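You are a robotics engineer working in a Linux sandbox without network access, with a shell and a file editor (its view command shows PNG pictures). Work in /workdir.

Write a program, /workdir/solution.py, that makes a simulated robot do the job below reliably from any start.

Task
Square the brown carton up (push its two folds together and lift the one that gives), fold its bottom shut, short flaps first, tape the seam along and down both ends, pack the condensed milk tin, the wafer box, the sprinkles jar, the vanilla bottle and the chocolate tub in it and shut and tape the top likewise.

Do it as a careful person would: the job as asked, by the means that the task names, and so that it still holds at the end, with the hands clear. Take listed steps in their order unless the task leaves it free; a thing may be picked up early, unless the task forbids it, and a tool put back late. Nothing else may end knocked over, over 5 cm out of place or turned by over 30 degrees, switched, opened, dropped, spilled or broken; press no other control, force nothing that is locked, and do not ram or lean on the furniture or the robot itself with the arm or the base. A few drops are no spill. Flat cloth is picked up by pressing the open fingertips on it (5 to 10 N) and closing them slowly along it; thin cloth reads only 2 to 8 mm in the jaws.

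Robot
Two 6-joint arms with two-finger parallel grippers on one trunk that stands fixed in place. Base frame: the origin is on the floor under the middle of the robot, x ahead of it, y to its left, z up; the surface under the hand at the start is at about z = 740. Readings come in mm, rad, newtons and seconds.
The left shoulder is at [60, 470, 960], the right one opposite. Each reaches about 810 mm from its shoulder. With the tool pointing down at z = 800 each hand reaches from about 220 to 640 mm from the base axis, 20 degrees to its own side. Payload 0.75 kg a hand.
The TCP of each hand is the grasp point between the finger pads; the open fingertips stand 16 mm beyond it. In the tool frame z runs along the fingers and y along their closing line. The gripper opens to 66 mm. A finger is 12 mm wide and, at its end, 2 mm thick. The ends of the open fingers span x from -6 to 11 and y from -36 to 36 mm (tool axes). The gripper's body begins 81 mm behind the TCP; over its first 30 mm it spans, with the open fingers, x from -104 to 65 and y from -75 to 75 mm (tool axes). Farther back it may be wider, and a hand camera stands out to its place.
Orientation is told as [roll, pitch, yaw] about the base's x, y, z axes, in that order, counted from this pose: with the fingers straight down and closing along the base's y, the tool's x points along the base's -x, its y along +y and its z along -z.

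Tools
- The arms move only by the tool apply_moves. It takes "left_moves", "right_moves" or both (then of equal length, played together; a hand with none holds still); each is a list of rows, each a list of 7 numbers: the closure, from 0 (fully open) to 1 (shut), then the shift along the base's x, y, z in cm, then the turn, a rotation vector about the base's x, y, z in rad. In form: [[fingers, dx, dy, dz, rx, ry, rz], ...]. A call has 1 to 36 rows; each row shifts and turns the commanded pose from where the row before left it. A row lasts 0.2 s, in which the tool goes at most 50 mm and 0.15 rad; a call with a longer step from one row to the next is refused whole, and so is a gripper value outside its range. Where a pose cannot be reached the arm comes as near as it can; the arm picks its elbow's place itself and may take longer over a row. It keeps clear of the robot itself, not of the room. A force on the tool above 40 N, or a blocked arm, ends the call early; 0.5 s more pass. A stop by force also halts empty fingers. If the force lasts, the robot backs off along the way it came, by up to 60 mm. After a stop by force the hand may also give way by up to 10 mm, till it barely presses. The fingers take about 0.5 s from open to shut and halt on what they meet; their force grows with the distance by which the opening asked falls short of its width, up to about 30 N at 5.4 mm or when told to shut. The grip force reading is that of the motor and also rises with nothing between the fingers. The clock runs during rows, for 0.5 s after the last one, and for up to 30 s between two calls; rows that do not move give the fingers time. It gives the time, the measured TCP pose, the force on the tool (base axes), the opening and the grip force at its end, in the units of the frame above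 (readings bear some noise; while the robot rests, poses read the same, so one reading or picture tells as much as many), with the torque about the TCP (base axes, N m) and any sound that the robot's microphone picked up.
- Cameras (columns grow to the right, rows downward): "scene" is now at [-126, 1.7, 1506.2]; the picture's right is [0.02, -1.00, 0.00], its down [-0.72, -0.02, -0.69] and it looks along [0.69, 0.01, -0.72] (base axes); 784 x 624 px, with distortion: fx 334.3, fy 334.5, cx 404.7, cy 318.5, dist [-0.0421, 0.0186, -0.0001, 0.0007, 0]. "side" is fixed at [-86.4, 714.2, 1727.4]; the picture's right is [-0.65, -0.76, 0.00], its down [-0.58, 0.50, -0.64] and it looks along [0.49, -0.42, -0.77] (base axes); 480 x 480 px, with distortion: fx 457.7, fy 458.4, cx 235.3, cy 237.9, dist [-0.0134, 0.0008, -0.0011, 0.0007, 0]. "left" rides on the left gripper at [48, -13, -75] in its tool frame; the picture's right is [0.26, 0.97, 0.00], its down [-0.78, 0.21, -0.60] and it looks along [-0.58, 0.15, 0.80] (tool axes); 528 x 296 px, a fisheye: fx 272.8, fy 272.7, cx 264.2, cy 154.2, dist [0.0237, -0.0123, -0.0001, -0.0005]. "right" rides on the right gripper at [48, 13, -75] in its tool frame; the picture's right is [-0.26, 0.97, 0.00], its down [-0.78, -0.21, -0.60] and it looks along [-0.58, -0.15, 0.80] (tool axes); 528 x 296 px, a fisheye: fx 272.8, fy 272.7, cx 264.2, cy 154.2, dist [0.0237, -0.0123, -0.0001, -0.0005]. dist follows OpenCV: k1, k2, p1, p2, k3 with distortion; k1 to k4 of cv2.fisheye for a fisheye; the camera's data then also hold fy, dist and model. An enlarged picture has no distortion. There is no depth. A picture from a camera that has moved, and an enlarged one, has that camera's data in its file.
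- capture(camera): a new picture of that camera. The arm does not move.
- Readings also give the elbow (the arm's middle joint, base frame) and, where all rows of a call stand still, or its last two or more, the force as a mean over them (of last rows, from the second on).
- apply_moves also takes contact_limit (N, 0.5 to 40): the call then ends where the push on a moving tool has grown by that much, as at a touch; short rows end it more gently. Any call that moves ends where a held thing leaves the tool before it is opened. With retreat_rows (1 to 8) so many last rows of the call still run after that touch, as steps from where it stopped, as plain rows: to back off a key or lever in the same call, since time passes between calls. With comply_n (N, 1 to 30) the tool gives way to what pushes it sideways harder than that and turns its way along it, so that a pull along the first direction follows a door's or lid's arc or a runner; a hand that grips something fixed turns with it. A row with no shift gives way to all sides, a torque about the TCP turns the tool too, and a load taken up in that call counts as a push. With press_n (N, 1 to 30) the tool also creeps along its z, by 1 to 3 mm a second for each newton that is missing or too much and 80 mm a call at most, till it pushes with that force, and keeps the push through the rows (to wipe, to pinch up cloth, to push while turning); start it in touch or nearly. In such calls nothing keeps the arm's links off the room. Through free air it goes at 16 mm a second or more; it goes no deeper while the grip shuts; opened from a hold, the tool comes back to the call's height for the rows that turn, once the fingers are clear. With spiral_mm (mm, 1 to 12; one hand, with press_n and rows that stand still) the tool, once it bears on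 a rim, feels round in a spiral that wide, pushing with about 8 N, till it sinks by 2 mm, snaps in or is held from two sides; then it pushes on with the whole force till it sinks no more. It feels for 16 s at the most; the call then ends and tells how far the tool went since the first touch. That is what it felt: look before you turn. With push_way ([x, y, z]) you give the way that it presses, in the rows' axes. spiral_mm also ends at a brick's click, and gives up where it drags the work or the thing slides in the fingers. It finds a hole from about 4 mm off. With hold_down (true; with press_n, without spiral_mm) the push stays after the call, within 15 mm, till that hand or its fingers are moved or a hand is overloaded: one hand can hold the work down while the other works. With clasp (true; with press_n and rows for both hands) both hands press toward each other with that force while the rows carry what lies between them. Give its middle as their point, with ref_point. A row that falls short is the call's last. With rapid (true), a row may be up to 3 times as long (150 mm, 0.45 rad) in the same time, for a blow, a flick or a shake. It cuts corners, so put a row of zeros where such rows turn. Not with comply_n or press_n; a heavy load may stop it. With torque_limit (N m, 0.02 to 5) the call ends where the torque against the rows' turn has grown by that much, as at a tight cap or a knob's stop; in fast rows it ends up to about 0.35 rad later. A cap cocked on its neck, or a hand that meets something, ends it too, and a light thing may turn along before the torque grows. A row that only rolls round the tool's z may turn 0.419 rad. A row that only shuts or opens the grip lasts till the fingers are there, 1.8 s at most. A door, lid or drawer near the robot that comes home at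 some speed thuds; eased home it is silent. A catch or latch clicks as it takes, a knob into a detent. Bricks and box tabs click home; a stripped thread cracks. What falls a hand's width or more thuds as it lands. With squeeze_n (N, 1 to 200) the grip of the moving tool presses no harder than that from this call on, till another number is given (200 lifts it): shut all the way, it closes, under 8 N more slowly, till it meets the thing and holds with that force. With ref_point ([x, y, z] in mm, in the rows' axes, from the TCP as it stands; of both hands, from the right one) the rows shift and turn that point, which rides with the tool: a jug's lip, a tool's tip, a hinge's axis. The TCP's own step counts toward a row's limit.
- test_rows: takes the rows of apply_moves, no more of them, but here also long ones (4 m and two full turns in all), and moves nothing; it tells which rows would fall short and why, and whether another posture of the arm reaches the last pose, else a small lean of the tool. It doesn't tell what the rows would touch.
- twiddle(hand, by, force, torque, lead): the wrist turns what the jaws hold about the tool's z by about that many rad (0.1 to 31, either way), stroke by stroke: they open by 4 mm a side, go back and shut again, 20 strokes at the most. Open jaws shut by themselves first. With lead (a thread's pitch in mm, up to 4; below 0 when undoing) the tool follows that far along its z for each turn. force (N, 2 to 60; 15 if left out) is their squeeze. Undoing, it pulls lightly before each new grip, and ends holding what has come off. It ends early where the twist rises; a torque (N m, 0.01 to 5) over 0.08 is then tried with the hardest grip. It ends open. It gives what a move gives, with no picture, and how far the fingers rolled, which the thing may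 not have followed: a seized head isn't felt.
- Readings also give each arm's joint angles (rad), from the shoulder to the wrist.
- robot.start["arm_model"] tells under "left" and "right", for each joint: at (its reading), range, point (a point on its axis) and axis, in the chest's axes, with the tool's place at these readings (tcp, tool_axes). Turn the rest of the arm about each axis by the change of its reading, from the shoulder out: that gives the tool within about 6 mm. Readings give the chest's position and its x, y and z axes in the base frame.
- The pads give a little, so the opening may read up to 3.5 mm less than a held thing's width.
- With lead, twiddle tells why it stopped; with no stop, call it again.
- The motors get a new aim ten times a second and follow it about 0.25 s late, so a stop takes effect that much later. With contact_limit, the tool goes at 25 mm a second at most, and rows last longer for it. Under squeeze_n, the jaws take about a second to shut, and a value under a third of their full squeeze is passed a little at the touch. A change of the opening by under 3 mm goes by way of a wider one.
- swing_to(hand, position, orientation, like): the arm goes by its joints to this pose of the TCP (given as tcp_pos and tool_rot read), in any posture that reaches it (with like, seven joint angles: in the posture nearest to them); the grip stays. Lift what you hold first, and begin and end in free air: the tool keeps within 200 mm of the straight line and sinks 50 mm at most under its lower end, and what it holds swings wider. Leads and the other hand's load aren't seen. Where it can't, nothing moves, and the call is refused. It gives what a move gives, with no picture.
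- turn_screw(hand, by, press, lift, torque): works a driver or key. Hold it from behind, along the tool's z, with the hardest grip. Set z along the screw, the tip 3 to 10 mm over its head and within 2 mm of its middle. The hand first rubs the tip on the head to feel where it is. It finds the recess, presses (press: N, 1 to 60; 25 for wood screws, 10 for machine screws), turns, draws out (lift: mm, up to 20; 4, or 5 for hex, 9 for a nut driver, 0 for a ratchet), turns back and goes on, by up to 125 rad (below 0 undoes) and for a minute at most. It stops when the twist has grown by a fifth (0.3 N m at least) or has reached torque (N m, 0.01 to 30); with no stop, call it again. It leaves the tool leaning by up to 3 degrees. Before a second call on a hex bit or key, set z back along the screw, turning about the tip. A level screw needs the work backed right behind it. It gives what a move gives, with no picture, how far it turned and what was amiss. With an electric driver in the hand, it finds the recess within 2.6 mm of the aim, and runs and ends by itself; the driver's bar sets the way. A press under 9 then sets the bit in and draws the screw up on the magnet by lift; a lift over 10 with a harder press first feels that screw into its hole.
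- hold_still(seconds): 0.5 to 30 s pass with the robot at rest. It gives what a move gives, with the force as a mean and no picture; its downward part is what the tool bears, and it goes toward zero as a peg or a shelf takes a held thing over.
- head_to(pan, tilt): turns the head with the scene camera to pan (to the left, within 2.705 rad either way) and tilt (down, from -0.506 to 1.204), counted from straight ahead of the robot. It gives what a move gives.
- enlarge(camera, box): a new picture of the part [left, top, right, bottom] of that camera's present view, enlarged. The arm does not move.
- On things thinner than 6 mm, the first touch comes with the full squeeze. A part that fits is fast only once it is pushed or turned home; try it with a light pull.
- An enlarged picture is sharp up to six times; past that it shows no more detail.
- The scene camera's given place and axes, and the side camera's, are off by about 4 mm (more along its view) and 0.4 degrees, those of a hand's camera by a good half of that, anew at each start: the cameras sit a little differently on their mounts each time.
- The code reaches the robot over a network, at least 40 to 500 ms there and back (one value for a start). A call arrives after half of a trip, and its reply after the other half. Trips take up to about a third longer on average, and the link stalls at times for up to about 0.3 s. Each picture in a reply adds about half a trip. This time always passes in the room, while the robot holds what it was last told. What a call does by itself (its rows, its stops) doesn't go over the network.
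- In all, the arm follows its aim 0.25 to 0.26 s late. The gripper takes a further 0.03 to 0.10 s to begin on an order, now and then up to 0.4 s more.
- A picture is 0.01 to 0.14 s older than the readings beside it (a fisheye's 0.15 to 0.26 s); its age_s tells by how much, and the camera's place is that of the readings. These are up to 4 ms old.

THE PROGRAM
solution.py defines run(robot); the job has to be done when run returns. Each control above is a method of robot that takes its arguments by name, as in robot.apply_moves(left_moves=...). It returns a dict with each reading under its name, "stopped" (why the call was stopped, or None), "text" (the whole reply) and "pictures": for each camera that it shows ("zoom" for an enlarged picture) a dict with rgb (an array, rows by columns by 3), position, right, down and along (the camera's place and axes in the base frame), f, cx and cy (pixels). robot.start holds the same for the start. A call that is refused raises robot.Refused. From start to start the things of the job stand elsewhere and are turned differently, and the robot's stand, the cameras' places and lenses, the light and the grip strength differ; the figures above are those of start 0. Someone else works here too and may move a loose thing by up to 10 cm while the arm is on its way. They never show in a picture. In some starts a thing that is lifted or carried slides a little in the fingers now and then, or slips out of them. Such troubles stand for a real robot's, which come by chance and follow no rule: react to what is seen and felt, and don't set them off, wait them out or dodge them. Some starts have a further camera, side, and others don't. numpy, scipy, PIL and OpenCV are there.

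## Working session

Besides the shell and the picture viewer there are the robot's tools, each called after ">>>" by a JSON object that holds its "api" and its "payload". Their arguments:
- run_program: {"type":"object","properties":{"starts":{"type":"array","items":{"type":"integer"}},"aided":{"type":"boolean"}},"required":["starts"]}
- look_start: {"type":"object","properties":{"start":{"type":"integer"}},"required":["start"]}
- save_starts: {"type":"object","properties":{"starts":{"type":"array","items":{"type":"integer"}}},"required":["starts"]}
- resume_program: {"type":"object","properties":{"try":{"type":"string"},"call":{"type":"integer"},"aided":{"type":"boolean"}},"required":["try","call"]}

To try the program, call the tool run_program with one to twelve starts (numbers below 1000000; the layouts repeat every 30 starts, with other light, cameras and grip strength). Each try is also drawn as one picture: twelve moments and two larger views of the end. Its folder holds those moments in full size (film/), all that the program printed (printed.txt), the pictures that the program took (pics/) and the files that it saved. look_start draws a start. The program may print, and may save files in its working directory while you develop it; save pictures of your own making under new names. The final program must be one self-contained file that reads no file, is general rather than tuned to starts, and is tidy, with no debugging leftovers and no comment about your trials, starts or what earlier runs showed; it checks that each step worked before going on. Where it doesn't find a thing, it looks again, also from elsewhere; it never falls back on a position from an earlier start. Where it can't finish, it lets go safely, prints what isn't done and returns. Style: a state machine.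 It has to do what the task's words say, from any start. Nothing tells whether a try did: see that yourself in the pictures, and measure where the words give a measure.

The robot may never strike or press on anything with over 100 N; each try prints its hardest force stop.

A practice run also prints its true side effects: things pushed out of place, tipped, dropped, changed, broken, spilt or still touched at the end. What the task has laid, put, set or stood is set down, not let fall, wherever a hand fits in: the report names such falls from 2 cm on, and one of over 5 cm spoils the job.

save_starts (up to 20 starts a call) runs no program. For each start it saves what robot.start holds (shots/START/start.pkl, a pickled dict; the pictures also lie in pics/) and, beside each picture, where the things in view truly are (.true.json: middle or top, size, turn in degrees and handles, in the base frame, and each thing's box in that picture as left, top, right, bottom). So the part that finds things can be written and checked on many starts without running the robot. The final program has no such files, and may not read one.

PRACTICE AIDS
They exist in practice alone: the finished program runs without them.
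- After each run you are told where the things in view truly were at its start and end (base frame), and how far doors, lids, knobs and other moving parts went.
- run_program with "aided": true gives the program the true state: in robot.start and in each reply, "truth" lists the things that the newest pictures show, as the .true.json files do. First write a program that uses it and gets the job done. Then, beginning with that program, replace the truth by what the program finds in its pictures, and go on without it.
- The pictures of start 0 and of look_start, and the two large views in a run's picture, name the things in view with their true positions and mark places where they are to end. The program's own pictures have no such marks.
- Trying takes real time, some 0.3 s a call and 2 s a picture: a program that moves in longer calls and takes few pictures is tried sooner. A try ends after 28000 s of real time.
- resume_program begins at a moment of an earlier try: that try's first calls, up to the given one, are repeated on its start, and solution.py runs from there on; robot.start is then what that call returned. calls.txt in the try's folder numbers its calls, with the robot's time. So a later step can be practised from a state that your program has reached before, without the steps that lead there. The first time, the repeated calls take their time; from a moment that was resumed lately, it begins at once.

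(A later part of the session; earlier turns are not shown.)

>>> {"api": "run_program", "payload": {"starts": [3,5,6,7,10,11,12,23], "aided": true}}

```text
start 3: the program ran to its end; ended at 1019 s after 456 calls; force stops 0; side effects: none; picture: runs/072_start3/film.png
truly, at the start (base frame, mm): condensed milk tin middle [436.0, 93.0, 773.0], turned 4.0 degrees; brown carton inside top [364.0, -140.0, 818.0], turned -90.0 degrees; wafer box middle [639.0, 84.0, 780.0], turned 81.0 degrees; sprinkles jar middle [338.0, 6.0, 777.0], turned 114.0 degrees; vanilla bottle middle [551.0, 178.0, 781.0], turned 162.0 degrees; chocolate tub middle [529.0, 17.0, 767.0], turned 67.0 degrees; brown carton left bottom flap middle [323.0, -115.0, 748.0], turned to 0.0 degrees (shut 90.0, open 0.0); brown carton front bottom flap middle [319.0, -140.0, 742.0], turned to 0.0 degrees (shut 90.0, open 0.0); brown carton left wall middle [413.0, -115.0, 748.0], turned to 2.0 degrees (shut 90.0, open 0.0); brown carton back bottom flap middle [319.0, -290.0, 751.0], turned to 0.0 degrees (shut 90.0, open 0.0); brown carton back wall middle [413.0, -290.0, 751.0], turned to 178.0 degrees (shut 90.0, open 0.0); brown carton right bottom flap middle [323.0, -315.0, 744.0], turned to -0.0 degrees (shut 90.0, open 0.0); brown carton left top flap middle [503.0, -115.0, 748.0], turned to 0.0 degrees (shut 90.0, open 0.0); brown carton right wall middle [413.0, -315.0, 744.0], turned to 2.0 degrees (shut 90.0, open 0.0); brown carton front top flap middle [507.0, -140.0, 742.0], turned to 0.0 degrees (shut 90.0, open 0.0); yellow pudding basin middle [465.0, 410.0, 776.0], turned -90.0 degrees
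truly, at the end (base frame, mm): brown carton middle [462.0, -115.0, 797.0], turned -47.0 degrees; condensed milk tin middle [359.0, -172.0, 780.0], turned -44.0 degrees; brown carton inside top [406.0, -167.0, 748.0], turned -47.0 degrees; wafer box middle [420.0, -219.0, 787.0], turned 43.0 degrees; sprinkles jar middle [463.0, -168.0, 785.0], turned 77.0 degrees; vanilla bottle middle [355.0, -114.0, 788.0], turned -50.0 degrees; chocolate tub middle [399.0, -126.0, 774.0], turned 170.0 degrees; push pop lid middle [311.0, -636.0, 749.0], turned -90.0 degrees; yellow pudding basin middle [465.0, 410.0, 776.0], turned -90.0 degrees; avocado cube middle [332.0, 264.0, 756.0], turned -96.0 degrees; push pop lid middle [398.0, -636.0, 749.0], turned -90.0 degrees; push pop tube middle [319.0, -722.0, 777.0], turned -90.0 degrees; green tape gun middle [457.0, -497.0, 769.0], turned 3.0 degrees; crank paddle middle [460.0, 256.0, 800.0], turned 0.0 degrees; push pop tube middle [401.0, -722.0, 777.0], turned -90.0 degrees; blue tasting dish middle [332.0, 235.0, 744.0], turned -90.0 degrees
truly, parts that move: brown carton left bottom flap turns from 90 (shut) to 0 (open) degrees: 0 at the start, 0 to 93.3 on the way, 89.7 at the end; brown carton front bottom flap turns from 90 (shut) to 0 (open) degrees: 0 at the start, -3.8 to 90.3 on the way, 90 at the end; brown carton left wall turns from 90 (shut) to 0 (open) degrees: 2 at the start, 2 to 93 on the way, 87.4 at the end; brown carton back bottom flap turns from 90 (shut) to 0 (open) degrees: 0 at the start, -9.4 to 90.4 on the way, 90 at the end; brown carton back wall turns from 90 (shut) to 0 (open) degrees: 178 at the start, 87 to 178 on the way, 92.6 at the end; brown carton right bottom flap turns from 90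 (shut) to 0 (open) degrees: -0 at the start, -0 to 93.3 on the way, 89.7 at the end; brown carton left top flap turns from 90 (shut) to 0 (open) degrees: 0 at the start, -62 to 103.4 on the way, 90 at the end; brown carton right wall turns from 90 (shut) to 0 (open) degrees: 2 at the start, 2 to 93 on the way, 87.4 at the end

start 5: the program ran to its end; ended at 434 s after 241 calls; force stops 0; side effects: none; picture: runs/072_start5/film.png
truly, at the start (base frame, mm): brown carton middle [410.0, -136.0, 742.0], turned -95.0 degrees; condensed milk tin middle [325.0, 78.0, 773.0], turned 58.0 degrees; brown carton inside top [360.0, -132.0, 818.0], turned -95.0 degrees; wafer box middle [528.0, 45.0, 780.0], turned 49.0 degrees; sprinkles jar middle [619.0, 125.0, 777.0], turned -88.0 degrees; vanilla bottle middle [428.0, 112.0, 781.0], turned -23.0 degrees; chocolate tub middle [539.0, 144.0, 767.0], turned -91.0 degrees; crank paddle middle [460.0, 256.0, 800.0], turned 0.0 degrees; coil spring middle [423.0, 176.0, 762.0], turned -90.0 degrees; lock knob middle [477.0, 176.0, 761.0], turned -90.0 degrees; avocado wedge middle [332.0, 206.0, 756.0], turned -84.0 degrees; oak peg board middle [450.0, 228.0, 757.0], turned -90.0 degrees; avocado cube middle [332.0, 264.0, 756.0], turned -96.0 degrees; blue tasting dish middle [332.0, 235.0, 744.0], turned -90.0 degrees; sieve disc middle [580.0, 260.0, 793.0], turned -90.0 degrees; brown carton back bottom flap middle [303.0, -277.0, 751.0], turned to 0.0 degrees (shut 90.0, open 0.0)
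truly, at the end (base frame, mm): brown carton middle [358.0, -228.0, 871.0], turned -47.0 degrees; condensed milk tin middle [291.0, 88.0, 773.0], turned 60.0 degrees; brown carton inside top [414.0, -176.0, 921.0], turned -47.0 degrees; wafer box middle [528.0, 45.0, 780.0], turned 49.0 degrees; sprinkles jar middle [619.0, 125.0, 777.0], turned -88.0 degrees; vanilla bottle middle [428.0, 112.0, 781.0], turned -23.0 degrees; chocolate tub middle [539.0, 144.0, 767.0], turned -91.0 degrees; push pop lid middle [311.0, -636.0, 749.0], turned -90.0 degrees; yellow pudding basin middle [465.0, 410.0, 776.0], turned -90.0 degrees; avocado cube middle [332.0, 264.0, 756.0], turned -96.0 degrees; push pop lid middle [398.0, -636.0, 749.0], turned -90.0 degrees; brown carton front bottom flap middle [386.0, -202.0, 927.0], turned to 90.3 degrees (shut 90.0, open 0.0); crank paddle middle [460.0, 256.0, 800.0], turned 0.0 degrees; push pop tube middle [319.0, -722.0, 777.0], turned -90.0 degrees; brown carton right bottom flap middle [461.0, -224.0, 923.0], turned to 90.0 degrees (shut 90.0, open 0.0); blue tasting dish middle [332.0, 235.0, 744.0], turned -90.0 degrees
truly, parts that move: brown carton back bottom flap turns from 90 (shut) to 0 (open) degrees: 0 at the start, -9.2 to 90.3 on the way, 90.3 at the end; brown carton back wall turns from 90 (shut) to 0 (open) degrees: 178 at the start, 86.5 to 178 on the way, 92.6 at the end; brown carton right bottom flap turns from 90 (shut) to 0 (open) degrees: -0 at the start, -0.4 to 94 on the way, 90 at the end; brown carton right wall turns from 90 (shut) to 0 (open) degrees: 2 at the start, 2 to 93.5 on the way, 87.4 at the end; brown carton front bottom flap turns from 90 (shut) to 0 (open) degrees: 0 at the start,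 -3.7 to 90.3 on the way, 90.3 at the end; brown carton left bottom flap turns from 90 (shut) to 0 (open) degrees: 0 at the start, 0 to 94.4 on the way, 90 at the end; brown carton left wall turns from 90 (shut) to 0 (open) degrees: 2 at the start, 2 to 93.5 on the way, 87.4 at the end; brown carton back top flap turns from 90 (shut) to 0 (open) degrees: 0 at the start, -0.9 to 6.1 on the way, 0.1 at the end

start 6: the program ran to its end; ended at 934 s after 419 calls; force stops 0; side effects: none; picture: runs/072_start6/film.png
truly, at the start (base frame, mm): condensed milk tin middle [310.0, 193.0, 773.0], turned -19.0 degrees; brown carton inside top [387.0, -50.0, 818.0], turned -65.0 degrees; wafer box middle [616.0, 140.0, 780.0], turned -22.0 degrees; sprinkles jar middle [483.0, 154.0, 777.0], turned -62.0 degrees; vanilla bottle middle [669.0, 213.0, 781.0], turned 45.0 degrees; chocolate tub middle [551.0, 238.0, 767.0], turned -114.0 degrees; brown carton left bottom flap middle [339.0, -45.0, 748.0], turned to 0.0 degrees (shut 90.0, open 0.0); brown carton front bottom flap middle [347.0, -69.0, 742.0], turned to 0.0 degrees (shut 90.0, open 0.0); brown carton back bottom flap middle [411.0, -205.0, 751.0], turned to 0.0 degrees (shut 90.0, open 0.0); brown carton left wall middle [421.0, -6.0, 748.0], turned to 2.0 degrees (shut 90.0, open 0.0); brown carton right bottom flap middle [425.0, -226.0, 744.0], turned to -0.0 degrees (shut 90.0, open 0.0); brown carton back wall middle [496.0, -165.0, 751.0], turned to 178.0 degrees (shut 90.0, open 0.0); brown carton right wall middle [506.0, -187.0, 744.0], turned to 2.0 degrees (shut 90.0, open 0.0); brown carton left top flap middle [502.0, 32.0, 748.0], turned to 0.0 degrees (shut 90.0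, open 0.0); brown carton front top flap middle [516.0, 11.0, 742.0], turned to 0.0 degrees (shut 90.0, open 0.0); brown carton back top flap middle [580.0, -124.0, 751.0], turned to 0.0 degrees (shut 90.0, open 0.0)
truly, at the end (base frame, mm): brown carton middle [452.0, -64.0, 797.0], turned -45.0 degrees; condensed milk tin middle [514.0, 171.0, 773.0], turned -19.0 degrees; brown carton inside top [398.0, -118.0, 748.0], turned -45.0 degrees; wafer box middle [411.0, -174.0, 787.0], turned 47.0 degrees; sprinkles jar middle [454.0, -118.0, 785.0], turned -107.0 degrees; vanilla bottle middle [348.0, -73.0, 788.0], turned 126.0 degrees; chocolate tub middle [393.0, -80.0, 774.0], turned 152.0 degrees; push pop tube middle [319.0, -622.0, 777.0], turned -90.0 degrees; push pop lid middle [311.0, -536.0, 749.0], turned -90.0 degrees; avocado cube middle [332.0, 364.0, 756.0], turned -96.0 degrees; push pop tube middle [401.0, -622.0, 777.0], turned -90.0 degrees; push pop lid middle [398.0, -536.0, 749.0], turned -90.0 degrees; crank paddle middle [460.0, 356.0, 800.0], turned 0.0 degrees; avocado wedge middle [332.0, 306.0, 756.0], turned -84.0 degrees; blue tasting dish middle [332.0, 335.0, 744.0], turned -90.0 degrees; plunger middle [330.0, -741.0, 780.0], turned -90.0 degrees
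truly, parts that move: brown carton left bottom flap turns from 90 (shut) to 0 (open) degrees: 0 at the start, 0 to 94.4 on the way, 89.8 at the end; brown carton front bottom flap turns from 90 (shut) to 0 (open) degrees: 0 at the start, -3.8 to 90.3 on the way, 90.1 at the end; brown carton back bottom flap turns from 90 (shut) to 0 (open) degrees: 0 at the start, -9.8 to 90.3 on the way, 90 at the end; brown carton left wall turns from 90 (shut) to 0 (open) degrees: 2 at the start, 2 to 93.9 on the way, 87.4 at the end; brown carton right bottom flap turns from 90 (shut) to 0 (open) degrees: -0 at the start, -0.4 to 93.2 on the way, 89.8 at the end; brown carton back wall turns from 90 (shut) to 0 (open) degrees: 178 at the start, 86.1 to 178 on the way, 92.6 at the end; brown carton right wall turns from 90 (shut) to 0 (open) degrees: 2 at the start, 2 to 93.9 on the way, 87.4 at the end; brown carton left top flap turns from 90 (shut) to 0 (open) degrees: 0 at the start, -61.6 to 0 on the way, -61.5 at the end

start 7: the program ran to its end; ended at 1229 s after 545 calls; force stops 0; side effects: none; picture: runs/072_start7/film.png
truly, at the start (base frame, mm): brown carton middle [433.0, -59.0, 742.0], turned -84.0 degrees; condensed milk tin middle [519.0, 123.0, 773.0], turned 105.0 degrees; brown carton inside top [384.0, -64.0, 818.0], turned -84.0 degrees; wafer box middle [693.0, 228.0, 780.0], turned -158.0 degrees; sprinkles jar middle [655.0, 116.0, 777.0], turned -99.0 degrees; vanilla bottle middle [369.0, 152.0, 781.0], turned 160.0 degrees; chocolate tub middle [541.0, 204.0, 767.0], turned 15.0 degrees; coil spring middle [423.0, 276.0, 762.0], turned -90.0 degrees; lock knob middle [477.0, 276.0, 761.0], turned -90.0 degrees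; crank paddle middle [460.0, 356.0, 800.0], turned 0.0 degrees; brown carton back bottom flap middle [356.0, -218.0, 751.0], turned to 0.0 degrees (shut 90.0, open 0.0); brown carton front bottom flap middle [340.0, -69.0, 742.0], turned to 0.0 degrees (shut 90.0, open 0.0); brown carton left bottom flap middle [341.0, -43.0, 748.0], turned to 0.0 degrees (shut 90.0, open 0.0); avocado wedge middle [332.0, 306.0, 756.0], turned -84.0 degrees; oak peg board middle [450.0, 328.0, 757.0], turned -90.0 degrees; brown carton right bottom flap middle [362.0, -242.0, 744.0], turned to -0.0 degrees (shut 90.0, open 0.0)
truly, at the end (base frame, mm): brown carton middle [464.0, -92.0, 797.0], turned -45.0 degrees; condensed milk tin middle [362.0, -154.0, 780.0], turned -38.0 degrees; brown carton inside top [410.0, -147.0, 748.0], turned -45.0 degrees; wafer box middle [423.0, -199.0, 787.0], turned 36.0 degrees; sprinkles jar middle [469.0, -147.0, 785.0], turned 161.0 degrees; vanilla bottle middle [362.0, -100.0, 788.0], turned -139.0 degrees; chocolate tub middle [406.0, -107.0, 774.0], turned 31.0 degrees; push pop tube middle [319.0, -622.0, 777.0], turned -90.0 degrees; avocado cube middle [332.0, 364.0, 756.0], turned -96.0 degrees; push pop lid middle [311.0, -536.0, 749.0], turned -90.0 degrees; crank paddle middle [460.0, 356.0, 800.0], turned 0.0 degrees; push pop tube middle [401.0, -622.0, 777.0], turned -90.0 degrees; avocado wedge middle [332.0, 306.0, 756.0], turned -84.0 degrees; push pop lid middle [398.0, -536.0, 749.0], turned -90.0 degrees; blue tasting dish middle [332.0, 335.0, 744.0], turned -90.0 degrees; plunger middle [330.0, -741.0, 780.0], turned -90.0 degrees
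truly, parts that move: brown carton back bottom flap turns from 90 (shut) to 0 (open) degrees: 0 at the start, -11 to 90.4 on the way, 90 at the end; brown carton front bottom flap turns from 90 (shut) to 0 (open) degrees: 0 at the start, -3.6 to 90.3 on the way, 90 at the end; brown carton left bottom flap turns from 90 (shut) to 0 (open) degrees: 0 at the start, 0 to 92.7 on the way, 89.7 at the end; brown carton right bottom flap turns from 90 (shut) to 0 (open) degrees: -0 at the start, -0.6 to 92.2 on the way, 89.7 at the end; brown carton back wall turns from 90 (shut) to 0 (open) degrees: 178 at the start, 85.8 to 178 on the way, 92.6 at the end; brown carton left wall turns from 90 (shut) to 0 (open) degrees: 2 at the start, 2 to 94.2 on the way, 87.4 at the end; brown carton left top flap turns from 90 (shut) to 0 (open) degrees: 0 at the start, -61 to 102.5 on the way, 90 at the end; brown carton back top flap turns from 90 (shut) to 0 (open) degrees: 0 at the start, -61.1 to 90.3 on the way, 90.3 at the end

start 10: the program ran to its end; ended at 791 s after 398 calls; force stops 0; side effects: none; picture: runs/072_start10/film.png
truly, at the start (base frame, mm): brown carton middle [478.0, -63.0, 742.0], turned -90.0 degrees; condensed milk tin middle [347.0, 182.0, 773.0], turned 112.0 degrees; brown carton inside top [428.0, -63.0, 818.0], turned -90.0 degrees; wafer box middle [526.0, 117.0, 780.0], turned -93.0 degrees; sprinkles jar middle [360.0, 93.0, 777.0], turned 31.0 degrees; vanilla bottle middle [671.0, 182.0, 781.0], turned -154.0 degrees; chocolate tub middle [576.0, 226.0, 767.0], turned 60.0 degrees; crank paddle middle [460.0, 356.0, 800.0], turned 0.0 degrees; coil spring middle [423.0, 276.0, 762.0], turned -90.0 degrees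; lock knob middle [477.0, 276.0, 761.0], turned -90.0 degrees; avocado wedge middle [332.0, 306.0, 756.0], turned -84.0 degrees; oak peg board middle [450.0, 328.0, 757.0], turned -90.0 degrees; avocado cube middle [332.0, 364.0, 756.0], turned -96.0 degrees; blue tasting dish middle [332.0, 335.0, 744.0], turned -90.0 degrees; brown carton back bottom flap middle [384.0, -212.0, 751.0], turned to 0.0 degrees (shut 90.0, open 0.0); brown carton front bottom flap middle [384.0, -63.0, 742.0], turned to 0.0 degrees (shut 90.0, open 0.0)
truly, at the end (base frame, mm): brown carton middle [354.0, -216.0, 871.0], turned -47.0 degrees; condensed milk tin middle [450.0, 196.0, 773.0], turned 133.0 degrees; brown carton inside top [411.0, -164.0, 921.0], turned -47.0 degrees; wafer box middle [526.0, 117.0, 780.0], turned -93.0 degrees; sprinkles jar middle [272.0, 106.0, 777.0], turned 31.0 degrees; vanilla bottle middle [671.0, 182.0, 781.0], turned -154.0 degrees; chocolate tub middle [576.0, 226.0, 767.0], turned 60.0 degrees; green tape gun middle [440.0, -388.0, 769.0], turned 15.0 degrees; push pop lid middle [398.0, -536.0, 749.0], turned -90.0 degrees; push pop lid middle [311.0, -536.0, 749.0], turned -90.0 degrees; push pop lid middle [485.0, -536.0, 749.0], turned -90.0 degrees; brown carton right wall middle [482.0, -241.0, 871.0], turned to 87.4 degrees (shut 90.0, open 0.0); brown carton right top flap middle [482.0, -241.0, 782.0], turned to 0.2 degrees (shut 90.0, open 0.0); brown carton front top flap middle [355.0, -215.0, 778.0], turned to 1.6 degrees (shut 90.0, open 0.0); push pop tube middle [401.0, -622.0, 777.0], turned -90.0 degrees; push pop tube middle [319.0, -622.0, 777.0], turned -90.0 degrees
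truly, parts that move: brown carton back bottom flap turns from 90 (shut) to 0 (open) degrees: 0 at the start, -9.6 to 90.4 on the way, 90.3 at the end; brown carton front bottom flap turns from 90 (shut) to 0 (open) degrees: 0 at the start, -3.8 to 90.3 on the way, 90.3 at the end; brown carton left bottom flap turns from 90 (shut) to 0 (open) degrees: 0 at the start, 0 to 95.4 on the way, 90 at the end; brown carton back wall turns from 90 (shut) to 0 (open) degrees: 178 at the start, 85.9 to 178 on the way, 92.6 at the end; brown carton left wall turns from 90 (shut) to 0 (open) degrees: 2 at the start, 2 to 94.1 on the way, 87.4 at the end; brown carton left top flap turns from 90 (shut) to 0 (open) degrees: 0 at the start, -1.2 to 0 on the way, -0.8 at the end; brown carton front top flap turns from 90 (shut) to 0 (open) degrees: 0 at the start, -0.8 to 2.5 on the way, 1.6 at the end; brown carton back top flap turns from 90 (shut) to 0 (open) degrees: 0 at the start, -1.1 to 4.5 on the way, -0.1 at the end

start 11: the program ran to its end; ended at 963 s after 429 calls; force stops 0; side effects: none; picture: runs/072_start11/film.png
truly, at the start (base frame, mm): brown carton middle [400.0, -90.0, 742.0], turned -90.0 degrees; condensed milk tin middle [292.0, 112.0, 773.0], turned -81.0 degrees; brown carton inside top [350.0, -90.0, 818.0], turned -90.0 degrees; wafer box middle [597.0, 111.0, 780.0], turned 174.0 degrees; sprinkles jar middle [511.0, 80.0, 777.0], turned -172.0 degrees; vanilla bottle middle [431.0, 137.0, 781.0], turned -118.0 degrees; chocolate tub middle [588.0, 171.0, 767.0], turned -94.0 degrees; brown carton left bottom flap middle [310.0, -65.0, 748.0], turned to 0.0 degrees (shut 90.0, open 0.0); brown carton front bottom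 flap middle [306.0, -90.0, 742.0], turned to 0.0 degrees (shut 90.0, open 0.0); coil spring middle [373.0, 226.0, 762.0], turned -90.0 degrees; crank paddle middle [410.0, 306.0, 800.0], turned 0.0 degrees; brown carton left wall middle [400.0, -65.0, 748.0], turned to 2.0 degrees (shut 90.0, open 0.0); avocado wedge middle [282.0, 256.0, 756.0], turned -84.0 degrees; brown carton back bottom flap middle [306.0, -240.0, 751.0], turned to 0.0 degrees (shut 90.0, open 0.0); lock knob middle [427.0, 226.0, 761.0], turned -90.0 degrees; brown carton right bottom flap middle [310.0, -265.0, 744.0], turned to -0.0 degrees (shut 90.0, open 0.0)
truly, at the end (base frame, mm): brown carton middle [464.0, -110.0, 797.0], turned -46.0 degrees; condensed milk tin middle [360.0, -173.0, 780.0], turned 98.0 degrees; brown carton inside top [409.0, -163.0, 748.0], turned -46.0 degrees; wafer box middle [423.0, -219.0, 787.0], turned 44.0 degrees; sprinkles jar middle [466.0, -166.0, 785.0], turned 107.0 degrees; vanilla bottle middle [359.0, -117.0, 788.0], turned 75.0 degrees; chocolate tub middle [403.0, -128.0, 774.0], turned -179.0 degrees; push pop lid middle [261.0, -586.0, 749.0], turned -90.0 degrees; crank paddle middle [410.0, 306.0, 800.0], turned 0.0 degrees; push pop lid middle [348.0, -586.0, 749.0], turned -90.0 degrees; yellow pudding basin middle [415.0, 460.0, 776.0], turned -90.0 degrees; push pop tube middle [269.0, -672.0, 777.0], turned -90.0 degrees; avocado cube middle [282.0, 314.0, 756.0], turned -96.0 degrees; push pop tube middle [351.0, -672.0, 777.0], turned -90.0 degrees; green tape gun middle [435.0, -457.0, 769.0], turned 10.0 degrees; push pop lid middle [435.0, -586.0, 749.0], turned -90.0 degrees
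truly, parts that move: brown carton left bottom flap turns from 90 (shut) to 0 (open) degrees: 0 at the start, 0 to 93.1 on the way, 89.7 at the end; brown carton front bottom flap turns from 90 (shut) to 0 (open) degrees: 0 at the start, -3.9 to 90.3 on the way, 90 at the end; brown carton left wall turns from 90 (shut) to 0 (open) degrees: 2 at the start, 2 to 93.5 on the way, 87.4 at the end; brown carton back bottom flap turns from 90 (shut) to 0 (open) degrees: 0 at the start, -10.1 to 90.4 on the way, 90 at the end; brown carton right bottom flap turns from 90 (shut) to 0 (open) degrees: -0 at the start, -0.8 to 92.9 on the way, 89.7 at the end; brown carton back wall turns from 90 (shut) to 0 (open) degrees: 178 at the start, 86.5 to 178 on the way, 92.6 at the end; brown carton left top flap turns from 90 (shut) to 0 (open) degrees: 0 at the start, -61.3 to 103.3 on the way, 90 at the end; brown carton front top flap turns from 90 (shut) to 0 (open) degrees: 0 at the start, -59.9 to 90.6 on the way, 90.3 at the end

start 12: the program ran to its end; ended at 945 s after 480 calls; force stops 0; side effects: none; picture: runs/072_start12/film.png
truly, at the start (base frame, mm): brown carton middle [441.0, -44.0, 742.0], turned -96.0 degrees; condensed milk tin middle [415.0, 144.0, 773.0], turned 90.0 degrees; brown carton inside top [392.0, -39.0, 818.0], turned -96.0 degrees; wafer box middle [623.0, 77.0, 780.0], turned -114.0 degrees; sprinkles jar middle [680.0, 183.0, 777.0], turned -26.0 degrees; vanilla bottle middle [604.0, -38.0, 781.0], turned 53.0 degrees; chocolate tub middle [605.0, 219.0, 767.0], turned -83.0 degrees; brown carton back bottom flap middle [333.0, -184.0, 751.0], turned to 0.0 degrees (shut 90.0, open 0.0); brown carton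 back wall middle [427.0, -193.0, 751.0], turned to 178.0 degrees (shut 90.0, open 0.0); brown carton front bottom flap middle [348.0, -35.0, 742.0], turned to 0.0 degrees (shut 90.0, open 0.0); brown carton left bottom flap middle [354.0, -10.0, 748.0], turned to 0.0 degrees (shut 90.0, open 0.0); brown carton left wall middle [444.0, -19.0, 748.0], turned to 2.0 degrees (shut 90.0, open 0.0); yellow pudding basin middle [465.0, 510.0, 776.0], turned -90.0 degrees; brown carton back top flap middle [520.0, -202.0, 751.0], turned to 0.0 degrees (shut 90.0, open 0.0); brown carton front top flap middle [535.0, -53.0, 742.0], turned to 0.0 degrees (shut 90.0, open 0.0); brown carton left top flap middle [533.0, -28.0, 748.0], turned to 0.0 degrees (shut 90.0, open 0.0)
truly, at the end (base frame, mm): brown carton middle [463.0, -82.0, 797.0], turned -47.0 degrees; condensed milk tin middle [360.0, -140.0, 780.0], turned -76.0 degrees; brown carton inside top [407.0, -134.0, 748.0], turned -47.0 degrees; wafer box middle [422.0, -189.0, 787.0], turned -147.0 degrees; sprinkles jar middle [466.0, -137.0, 785.0], turned -147.0 degrees; vanilla bottle middle [621.0, -155.0, 781.0], turned 33.0 degrees; chocolate tub middle [419.0, -113.0, 772.0], turned 161.0 degrees; push pop tube middle [319.0, -622.0, 777.0], turned -90.0 degrees; push pop lid middle [311.0, -536.0, 749.0], turned -90.0 degrees; avocado cube middle [332.0, 364.0, 756.0], turned -96.0 degrees; push pop tube middle [401.0, -622.0, 777.0], turned -90.0 degrees; crank paddle middle [460.0, 356.0, 800.0], turned 0.0 degrees; push pop lid middle [398.0, -536.0, 749.0], turned -90.0 degrees; avocado wedge middle [332.0, 306.0, 756.0], turned -84.0 degrees; plunger middle [330.0, -740.0, 780.0], turned -90.0 degrees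; blue tasting dish middle [332.0, 335.0, 744.0], turned -90.0 degrees
truly, parts that move: brown carton back bottom flap turns from 90 (shut) to 0 (open) degrees: 0 at the start, -9.6 to 90.4 on the way, 90 at the end; brown carton back wall turns from 90 (shut) to 0 (open) degrees: 178 at the start, 86.6 to 178 on the way, 92.6 at the end; brown carton front bottom flap turns from 90 (shut) to 0 (open) degrees: 0 at the start, -3.8 to 90.3 on the way, 90.1 at the end; brown carton left bottom flap turns from 90 (shut) to 0 (open) degrees: 0 at the start, 0 to 95 on the way, 89.7 at the end; brown carton left wall turns from 90 (shut) to 0 (open) degrees: 2 at the start, 2 to 93.4 on the way, 87.4 at the end; brown carton back top flap turns from 90 (shut) to 0 (open) degrees: 0 at the start, -60.2 to 5.5 on the way, -59.9 at the end; brown carton front top flap turns from 90 (shut) to 0 (open) degrees: 0 at the start, -58.3 to 3.8 on the way, -57.9 at the end; brown carton left top flap turns from 90 (shut) to 0 (open) degrees: 0 at the start, -63.2 to 0 on the way, -63.2 at the end

start 23: the program ran to its end; ended at 951 s after 473 calls; force stops 0; side effects: kit sprinkles was dropped, not set down; sprinkles jar was let fall 6 cm into its place; picture: runs/072_start23/film.png
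truly, at the start (base frame, mm): brown carton middle [468.0, -213.0, 742.0], turned -91.0 degrees; condensed milk tin middle [301.0, 0.0, 773.0], turned 147.0 degrees; brown carton inside top [419.0, -212.0, 818.0], turned -91.0 degrees; wafer box middle [489.0, -50.0, 780.0], turned 91.0 degrees; sprinkles jar middle [418.0, -38.0, 777.0], turned 132.0 degrees; vanilla bottle middle [398.0, 63.0, 781.0], turned -62.0 degrees; chocolate tub middle [552.0, 76.0, 767.0], turned 143.0 degrees; coil spring middle [373.0, 126.0, 762.0], turned -90.0 degrees; lock knob middle [427.0, 126.0, 761.0], turned -90.0 degrees; crank paddle middle [410.0, 206.0, 800.0], turned 0.0 degrees; avocado wedge middle [282.0, 156.0, 756.0], turned -84.0 degrees; brown carton back bottom flap middle [373.0, -362.0, 751.0], turned to 0.0 degrees (shut 90.0, open 0.0); oak peg board middle [400.0, 178.0, 757.0], turned -90.0 degrees; brown carton right bottom flap middle [377.0, -387.0, 744.0], turned to -0.0 degrees (shut 90.0, open 0.0); brown carton back wall middle [467.0, -363.0, 751.0], turned to 178.0 degrees (shut 90.0, open 0.0); blue tasting dish middle [282.0, 185.0, 744.0], turned -90.0 degrees
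truly, at the end (base frame, mm): brown carton middle [449.0, -115.0, 797.0], turned -46.0 degrees; condensed milk tin middle [346.0, -179.0, 780.0], turned 94.0 degrees; brown carton inside top [394.0, -169.0, 748.0], turned -46.0 degrees; wafer box middle [558.0, -11.0, 780.0], turned 42.0 degrees; sprinkles jar middle [265.0, -198.0, 762.0], turned -137.0 degrees; vanilla bottle middle [345.0, -120.0, 788.0], turned -57.0 degrees; chocolate tub middle [394.0, -129.0, 774.0], turned 132.0 degrees; brown carton front top flap middle [473.0, -93.0, 873.0], turned to -58.5 degrees (shut 90.0, open 0.0); brown carton front bottom flap middle [422.0, -142.0, 742.0], turned to 90.1 degrees (shut 90.0, open 0.0); lock knob middle [427.0, 126.0, 761.0], turned -90.0 degrees; brown carton left wall middle [325.0, -98.0, 797.0], turned to 87.4 degrees (shut 90.0, open 0.0); brown carton left top flap middle [301.0, -74.0, 868.0], turned to -61.1 degrees (shut 90.0, open 0.0); coil spring middle [373.0, 126.0, 762.0], turned -90.0 degrees; brown carton left bottom flap middle [353.0, -124.0, 745.0], turned to 89.8 degrees (shut 90.0, open 0.0); brown carton right wall middle [466.0, -245.0, 797.0], turned to 87.4 degrees (shut 90.0, open 0.0); brown carton right bottom flap middle [439.0, -218.0, 745.0], turned to 89.8 degrees (shut 90.0, open 0.0)
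truly, parts that move: brown carton back bottom flap turns from 90 (shut) to 0 (open) degrees: 0 at the start, -9.6 to 90.4 on the way, 90.1 at the end; brown carton right bottom flap turns from 90 (shut) to 0 (open) degrees: -0 at the start, -0 to 93 on the way, 89.8 at the end; brown carton back wall turns from 90 (shut) to 0 (open) degrees: 178 at the start, 86 to 178 on the way, 92.6 at the end; brown carton right wall turns from 90 (shut) to 0 (open) degrees: 2 at the start, 2 to 94 on the way, 87.4 at the end; brown carton back top flap turns from 90 (shut) to 0 (open) degrees: 0 at the start, -61.3 to 5.5 on the way, -60.9 at the end; brown carton right top flap turns from 90 (shut) to 0 (open) degrees: -0 at the start, -57.4 to 0.4 on the way, -57.4 at the end; brown carton front bottom flap turns from 90 (shut) to 0 (open) degrees: 0 at the start, -3.5 to 90.3 on the way, 90.1 at the end; brown carton left wall turns from 90 (shut) to 0 (open) degrees: 2 at the start, 2 to 94 on the way, 87.4 at the end
```

```bash
cd /workdir && dev/pr 72 'TROUBLE|FAIL|why|at_hand| hold |tape seen|anyw|finish|snap|right_gun|centre|Trouble' | cut -c1-170
```

```text
== 3
 hold 0.46 [ -1.3 -1.9 -12.1] 56 r0 r114 tape t323 C[408 -171 871] y-49 th87 f[90 90 90 90] gun@[1 0 -1]
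 r0 r3 r3 r0 r1 r0snap15 tape_seam t366 C[408 -171 871] y-49 th87 f[90 90 90 90] gun@[4 -4 -2]
 tape seen 0.54 [53 55 57 54 53] 1.0
 tape seen 0.53 [58 53 56 57 55] 1.0
 hold 0.42 [ 1.6 -1.1 -13.2] 56 r0 r3snap41 tape t945 C[408 -169 797] y-48 th93 f[90 90 90 90] tin[6 1 0]t0 box[6 1 0]t0 jar[5 3 0]t0 bottle[4 2 0]t0 gun@[3 1 -3]
 r0 r3 r4 r0 r2snap r0snap42 tape_seam t988 C[408 -169 797] y-47 th93 f[90 90 90 90] tin[6 1 0]t0 box[6 1 0]t0 jar[5 3 0]t0 bottle[4 2 0]t0 gun@[5 -5 -3]
 tape seen 0.54 [58 55 54 56 56] 1.0
 tape seen 0.51 [57 51 57 60 55] 1.0
45 finish t1019 C[407 -169 797] y-49 th93 f[90 90 90 90] tin[6 1 0]t0 box[6 1 0]t0 jar[5 3 0]t0 bottle[4 2 0]t0
== 5
 at_hand 0 None [-90 27 0]
 TROUBLE make_room the condensed milk tin is not where it was tin[90 -27 0]t0
 anywhere 0.52 [404.3 54. 773. ] 0.34 [409. 51.5 767. ]
 hold 0.44 [ 2. -1.5 -17.2] 57 r0 r017 tape t317 C[415 -173 871] y-47 th87 f[90 90 90 90] gun@[4 2 -5]
 r0 r3 r4 r0 r1 r0snap18 tape_seam t357 C[415 -173 871] y-47 th87 f[90 90 90 90] gun@[6 -5 -7]
 tape seen 0.50 [51 49 51 51 54] 1.0
 tape seen 0.01 [3 3 1 1 2] 1.0
 why the commanded pose is now the measured one
 TROUBLE tape stopped in row 1 (right hand): the held thing left the tool; the commanded pose is now the measured 
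 TROUBLE recover the tape gun is not to be seen
 TROUBLE recover the tape gun is not to be seen
FAIL recover line 2391, in run
 raise Trouble('the tape gun is not to be seen')
<run_path>.Trouble: the tape gun is not to be seen
== 6
 hold 0.22 [-9.7 7.7 17.2] 43 TROUBLE tape the tape gun does not sit well in the hand gun@[4 -1 -13]
 why the commanded pose is now the measured one
 TROUBLE recover stopped in row 1 (right hand): the held thing left the tool; the commanded pose is now the measured gun@[-4 15 -66]
21 right_gun t386 C[409 -123 871] y-46 th87 f[88 90 55 52]
 hold 0.45 [-0.1 -1.2 -2.4] 53 r0 r225 tape t434 C[410 -125 871] y-46 th87 f[90 90 90 90] gun@[1 0 1]
 r0 r3 r3 r0 r2 r0snap26 tape_seam t475 C[411 -125 871] y-46 th87 f[90 92 90 90] gun@[2 -2 1]
 tape seen 0.51 [53 52 50 50 53] 1.0
 tape seen 0.61 [61 62 61 61 62] 1.0
 TROUBLE pack no hand can get at the goods
 TROUBLE pack no hand can get at the goods
FAIL pack Traceback (most recent call last):
 raise Trouble('no hand can get at the goods')
<run_path>.Trouble: no hand can get at the goods
== 7
 hold 0.48 [ 0. 1.8 -12.3] 56 r0 r214 tape t324 C[417 -145 871] y-46 th87 f[90 90 90 90] gun@[2 0 -2]
 r0 r3 r4 r0 r1 r0snap15 tape_seam t367 C[417 -146 871] y-46 th87 f[90 90 90 90] gun@[5 -5 -3]
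 tape seen 0.56 [58 57 56 57 56] 1.0
 tape seen 0.49 [48 50 51 53 52] 1.0
 at_hand 7 None [82 -25 0]
 TROUBLE pack the condensed milk tin is not where it was tin[-82 25 0]t0
 anywhere 0.50 [427.3 150.3 773. ] 0.00 [ 0. 0. 780.] 0.31 [432.5 149.5 767. ] 0.14 [ 390.5 -116. 774. ]
 hold 0.47 [ 1.5 -0.2 -9.9] 54 r0 r244 tape t958 C[411 -145 797] y-45 th92 f[90 90 90 90] tin[5 2 0]t0 box[5 2 0]t0 jar[4 2 0]t0 gun@[1 0 -2]
 r0 r3 why w 3 (row 3: the arm can't take that pose from this posture; short by 7.0 mm and 0.017 rad)
 TROUBLE tape_seam left hand out of reach, approached as far as the arm can: row 3 (row 3: the arm can't take that pose tin[5 1 0]t0 box[5 2 0]t0 jar[4 2 0]t0 gun@[1 -2 -
 tape seen -0.01 [0 0 1 0 0] 1.0
 hold 0.47 [ 1.7 0. -10.8] 55 r0 r250 tape t1067 C[411 -148 797] y-45 th93 f[90 90 90 90] tin[5 -1 0]t0 box[5 -1 0]t0 jar[4 -1 0]t0 bottle[4 -2 0]t0 gun@[1 0 -3]
 r0 r3 why w 3 (row 3: the arm can't take that pose from this posture; short by 6.0 mm and 0.017 rad)
 TROUBLE tape_seam left hand out of reach, approached as far as the arm can: row 3 (row 3: the arm can't take that pose tin[5 -1 0]t0 box[5 -1 0]t0 jar[4 -1 0]t0 bottle[4
 tape seen -0.02 [0 0 0 0 1] 1.0
 hold 0.47 [ -0.1 0.4 -13. ] 56 r0 r256 tape t1179 C[412 -149 797] y-45 th93 f[90 90 90 90] tin[6 -3 0]t0 box[6 -2 0]t0 jar[5 -2 0]t0 bottle[4 -4 0]t0 tub[4 -2 0]t0 gun@[
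 r0 r3 why w 3 (row 3: the arm can't take that pose from this posture; short by 7.0 mm and 0.017 rad)
 TROUBLE tape_seam left hand out of reach, approached as far as the arm can: row 3 (row 3: the arm can't take that pose tin[6 -3 0]t0 box[6 -3 0]t0 jar[5 -2 0]t0 bottle[4
== 10
 hold 0.47 [ 3.6 -2.8 -9.5] 55 r0 r015 tape t302 C[402 -147 871] y-47 th87 f[90 90 90 90] gun@[5 1 -2]
 tape seen -0.00 [0 0 0 0 0] 1.0
 hold 0.45 [ 1.5 -2.6 -10.8] 55 r0 r021 tape t397 C[404 -152 871] y-47 th87 f[90 90 90 90] gun@[3 1 -2]
 r0 r3 r4 r0 r1 r0snap22 tape_seam t436 C[405 -152 872] y-47 th87 f[90 90 90 90] gun@[12 -1 -3]
 why ow 3 (row 3: the arm can't take that pose from this posture; short by 7.0 mm and 0.017 rad)
 TROUBLE put_gun_back right hand out of reach, approached as far as the arm can: row 3 (row 3: the arm can't take that pos gun@[12 2 -5]
 tape seen 0.58 [57 58 59 58 58] 1.0
 tape seen 0.00 [5 4 5 1 0] 1.0
 hold 0.46 [ 3. -2.1 -8.8] 55 r0 r128 tape t519 C[407 -157 871] y-47 th87 f[90 90 90 90] gun@[5 2 -1]
 r0 r3 r4 r0 r1 r0snap29 tape_seam t558 C[408 -157 871] y-47 th87 f[90 90 90 90] gun@[6 -4 -2]
 tape seen 0.59 [60 58 59 59 59] 1.0
 tape seen 0.07 [63 56 63 62 6] 1.0
 hold 0.45 [ 0.4 -3.3 -13.4] 56 r0 r034 tape t628 C[410 -163 871] y-47 th87 f[90 90 90 90] gun@[4 1 -4]
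 r0 r3 r4 r0 r1 r0snap35 tape_seam t667 C[410 -163 871] y-48 th87 f[90 90 90 90] gun@[5 -4 -5]
 tape seen 0.59 [62 58 60 61 60] 1.0
 tape seen -0.00 [59 55 57 53 0] 1.0
 hold 0.44 [ 3. -2. -9.1] 55 r0 r140 tape t735 C[412 -167 871] y-47 th87 f[90 90 90 90] gun@[5 1 -2]
 r0 r3 r4 r0 r1 r0snap41 tape_seam t774 C[413 -167 871] y-48 th87 f[90 92 90 90] gun@[7 -5 -3]
== 11
 hold 0.44 [ 1.7 -1.4 -8.2] 55 r0 r213 tape t280 C[415 -171 871] y-48 th87 f[90 90 90 90] gun@[3 2 -1]
 r0 r2 r4 r0 r1 r0snap14 tape_seam t322 C[415 -171 871] y-48 th87 f[90 90 90 90] gun@[5 -2 -2]
 tape seen 0.52 [53 55 53 52 54] 1.0
 tape seen 0.46 [50 46 50 48 52] 1.0
 hold 0.44 [ 2.4 -1.5 -7.9] 55 r0 r3snap39 tape t891 C[411 -166 797] y-46 th93 f[90 90 90 90] tin[6 2 0]t0 box[6 4 0]t0 jar[5 3 0]t0 bottle[5 2 0]t0 tub[4 4 0]t0 gun@[7 3
 r0 r3 r4 r0 r2snap r0snap40 tape_seam t932 C[411 -166 797] y-46 th93 f[90 90 90 90] tin[6 2 0]t0 box[6 3 0]t0 jar[5 3 0]t0 bottle[5 1 0]t0 tub[4 4 0]t0 gun@[9 -3 0]
 tape seen 0.57 [58 56 57 59 58] 1.0
 tape seen 0.46 [46 48 54 61 59] 1.0
43 finish t963 C[410 -165 797] y-47 th93 f[90 90 90 90] tin[6 2 0]t0 box[6 3 0]t0 jar[5 3 0]t0 bottle[5 1 0]t0 tub[4 4 0]t0
== 12
 hold 0.47 [ 2.7 -2. -2.8] 53 r0 r116 tape t332 C[414 -134 871] y-47 th87 f[90 90 90 90] gun@[4 3 2]
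 r0 r3snap r4 r0 r1snap r0snap17 tape_seam t372 C[415 -134 871] y-47 th87 f[90 92 90 90] gun@[7 -3 -1]
 tape seen 0.01 [ 1 0 0 4 54] 1.0
 hold 0.47 [ 2.6 -2.1 -4.3] 54 r0 r122 tape t426 C[416 -140 871] y-48 th87 f[90 90 90 90] gun@[3 3 0]
 r0 r3snap r4 r0 r1 r0snap23 tape_seam t465 C[416 -140 871] y-48 th87 f[90 90 90 90] gun@[7 -4 -1]
 tape seen 0.52 [52 51 52 51 52] 1.0
 tape seen 0.03 [ 4 3 3 3 61] 1.0
 hold 0.5 [ 2.4 -0.9 -4.8] 55 r0 r228 tape t530 C[418 -147 871] y-48 th87 f[90 90 90 90] gun@[4 4 1]
 r0 r3 r4 r0 r1 r0snap29 tape_seam t569 C[419 -146 871] y-48 th87 f[90 92 90 90] gun@[7 -3 -1]
 tape seen 0.51 [51 50 51 51 53] 1.0
 tape seen 0.59 [60 59 58 58 59] 1.0
 TROUBLE pack no hand can get at the goods tub[-1 1 -2]t6
 TROUBLE pack no hand can get at the goods tub[-1 1 -2]t6
FAIL pack Traceback (most recent call last):
 raise Trouble('no hand can get at the goods')
<run_path>.Trouble: no hand can get at the goods
== 23
 hold 0.47 [-1.5 -0.1 -7.9] 54 r0 r117 tape t382 C[398 -174 871] y-48 th87 f[90 90 90 90] gun@[0 3 -1]
 r0 r3 r4 r0 r1 r0snap18 tape_seam t424 C[398 -174 871] y-48 th87 f[90 90 90 90] gun@[4 -2 -1]
 tape seen 0.46 [46 46 50 51 46] 1.0
 tape seen 0.02 [47 47 49 50 1] 1.0
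 hold 0.45 [-0.8 1.1 -9.8] 54 r0 r123 tape t495 C[400 -180 871] y-48 th87 f[90 90 90 90] gun@[1 4 -1]
 r0 r3 r4 r0 r1 r0snap24 tape_seam t535 C[401 -180 871] y-48 th87 f[90 90 90 90] gun@[6 -2 -3]
 tape seen 0.46 [47 45 50 48 47] 1.0
 tape seen 0.46 [47 46 47 52 52] 1.0
 take right sprinkles jar 30 [-0.7 0.7] why the commanded pose is now the measured one
 TROUBLE pack stopped in row 8 (right hand): the held thing left the tool; the commanded pose is now the measured jar@[39 -51 157]t90
 anywhere 0.11 [ 266.1 -202.2 777.5] 0.00 [ 0. 0. 784.5] 0.31 [ 269. -195.5 762. ] 0.11 [ 454. -167. 769.]
 at_hand 21 None [-2 -1 0]
 TROUBLE pack the wafer box is not where it was jar[0 -1 0]t90
 anywhere 0.51 [560.6 -7.7 780. ] 0.00 [ 0. 0. 787.] 0.45 [566.7 -11.3 775. ] 0.00 [ 0. 0. 765.]
 at_hand 22 None [-2 -1 0]
 TROUBLE pack the wafer box is not where it was jar[1 -1 0]t90
 anywhere 0.50 [560.6 -7.7 780. ] 0.00 [ 0. 0. 787.] 0.45 [566.7 -11.3 775. ] 0.00 [ 0. 0. 765.]
 TROUBLE pack no hand can get at the goods jar[1 -1 0]t90
 at_hand 23 None [-2 -1 0]
FAIL pack ^^^^^^^^^^^^^^^^^^^^^^^^^^^^^^^^^^^^^^^^^^^^^^^^^^^^^^^^^^
 raise Trouble(f'the {good.name} is not where it was')
<run_path>.Trouble: the wafer box is not where it was
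```

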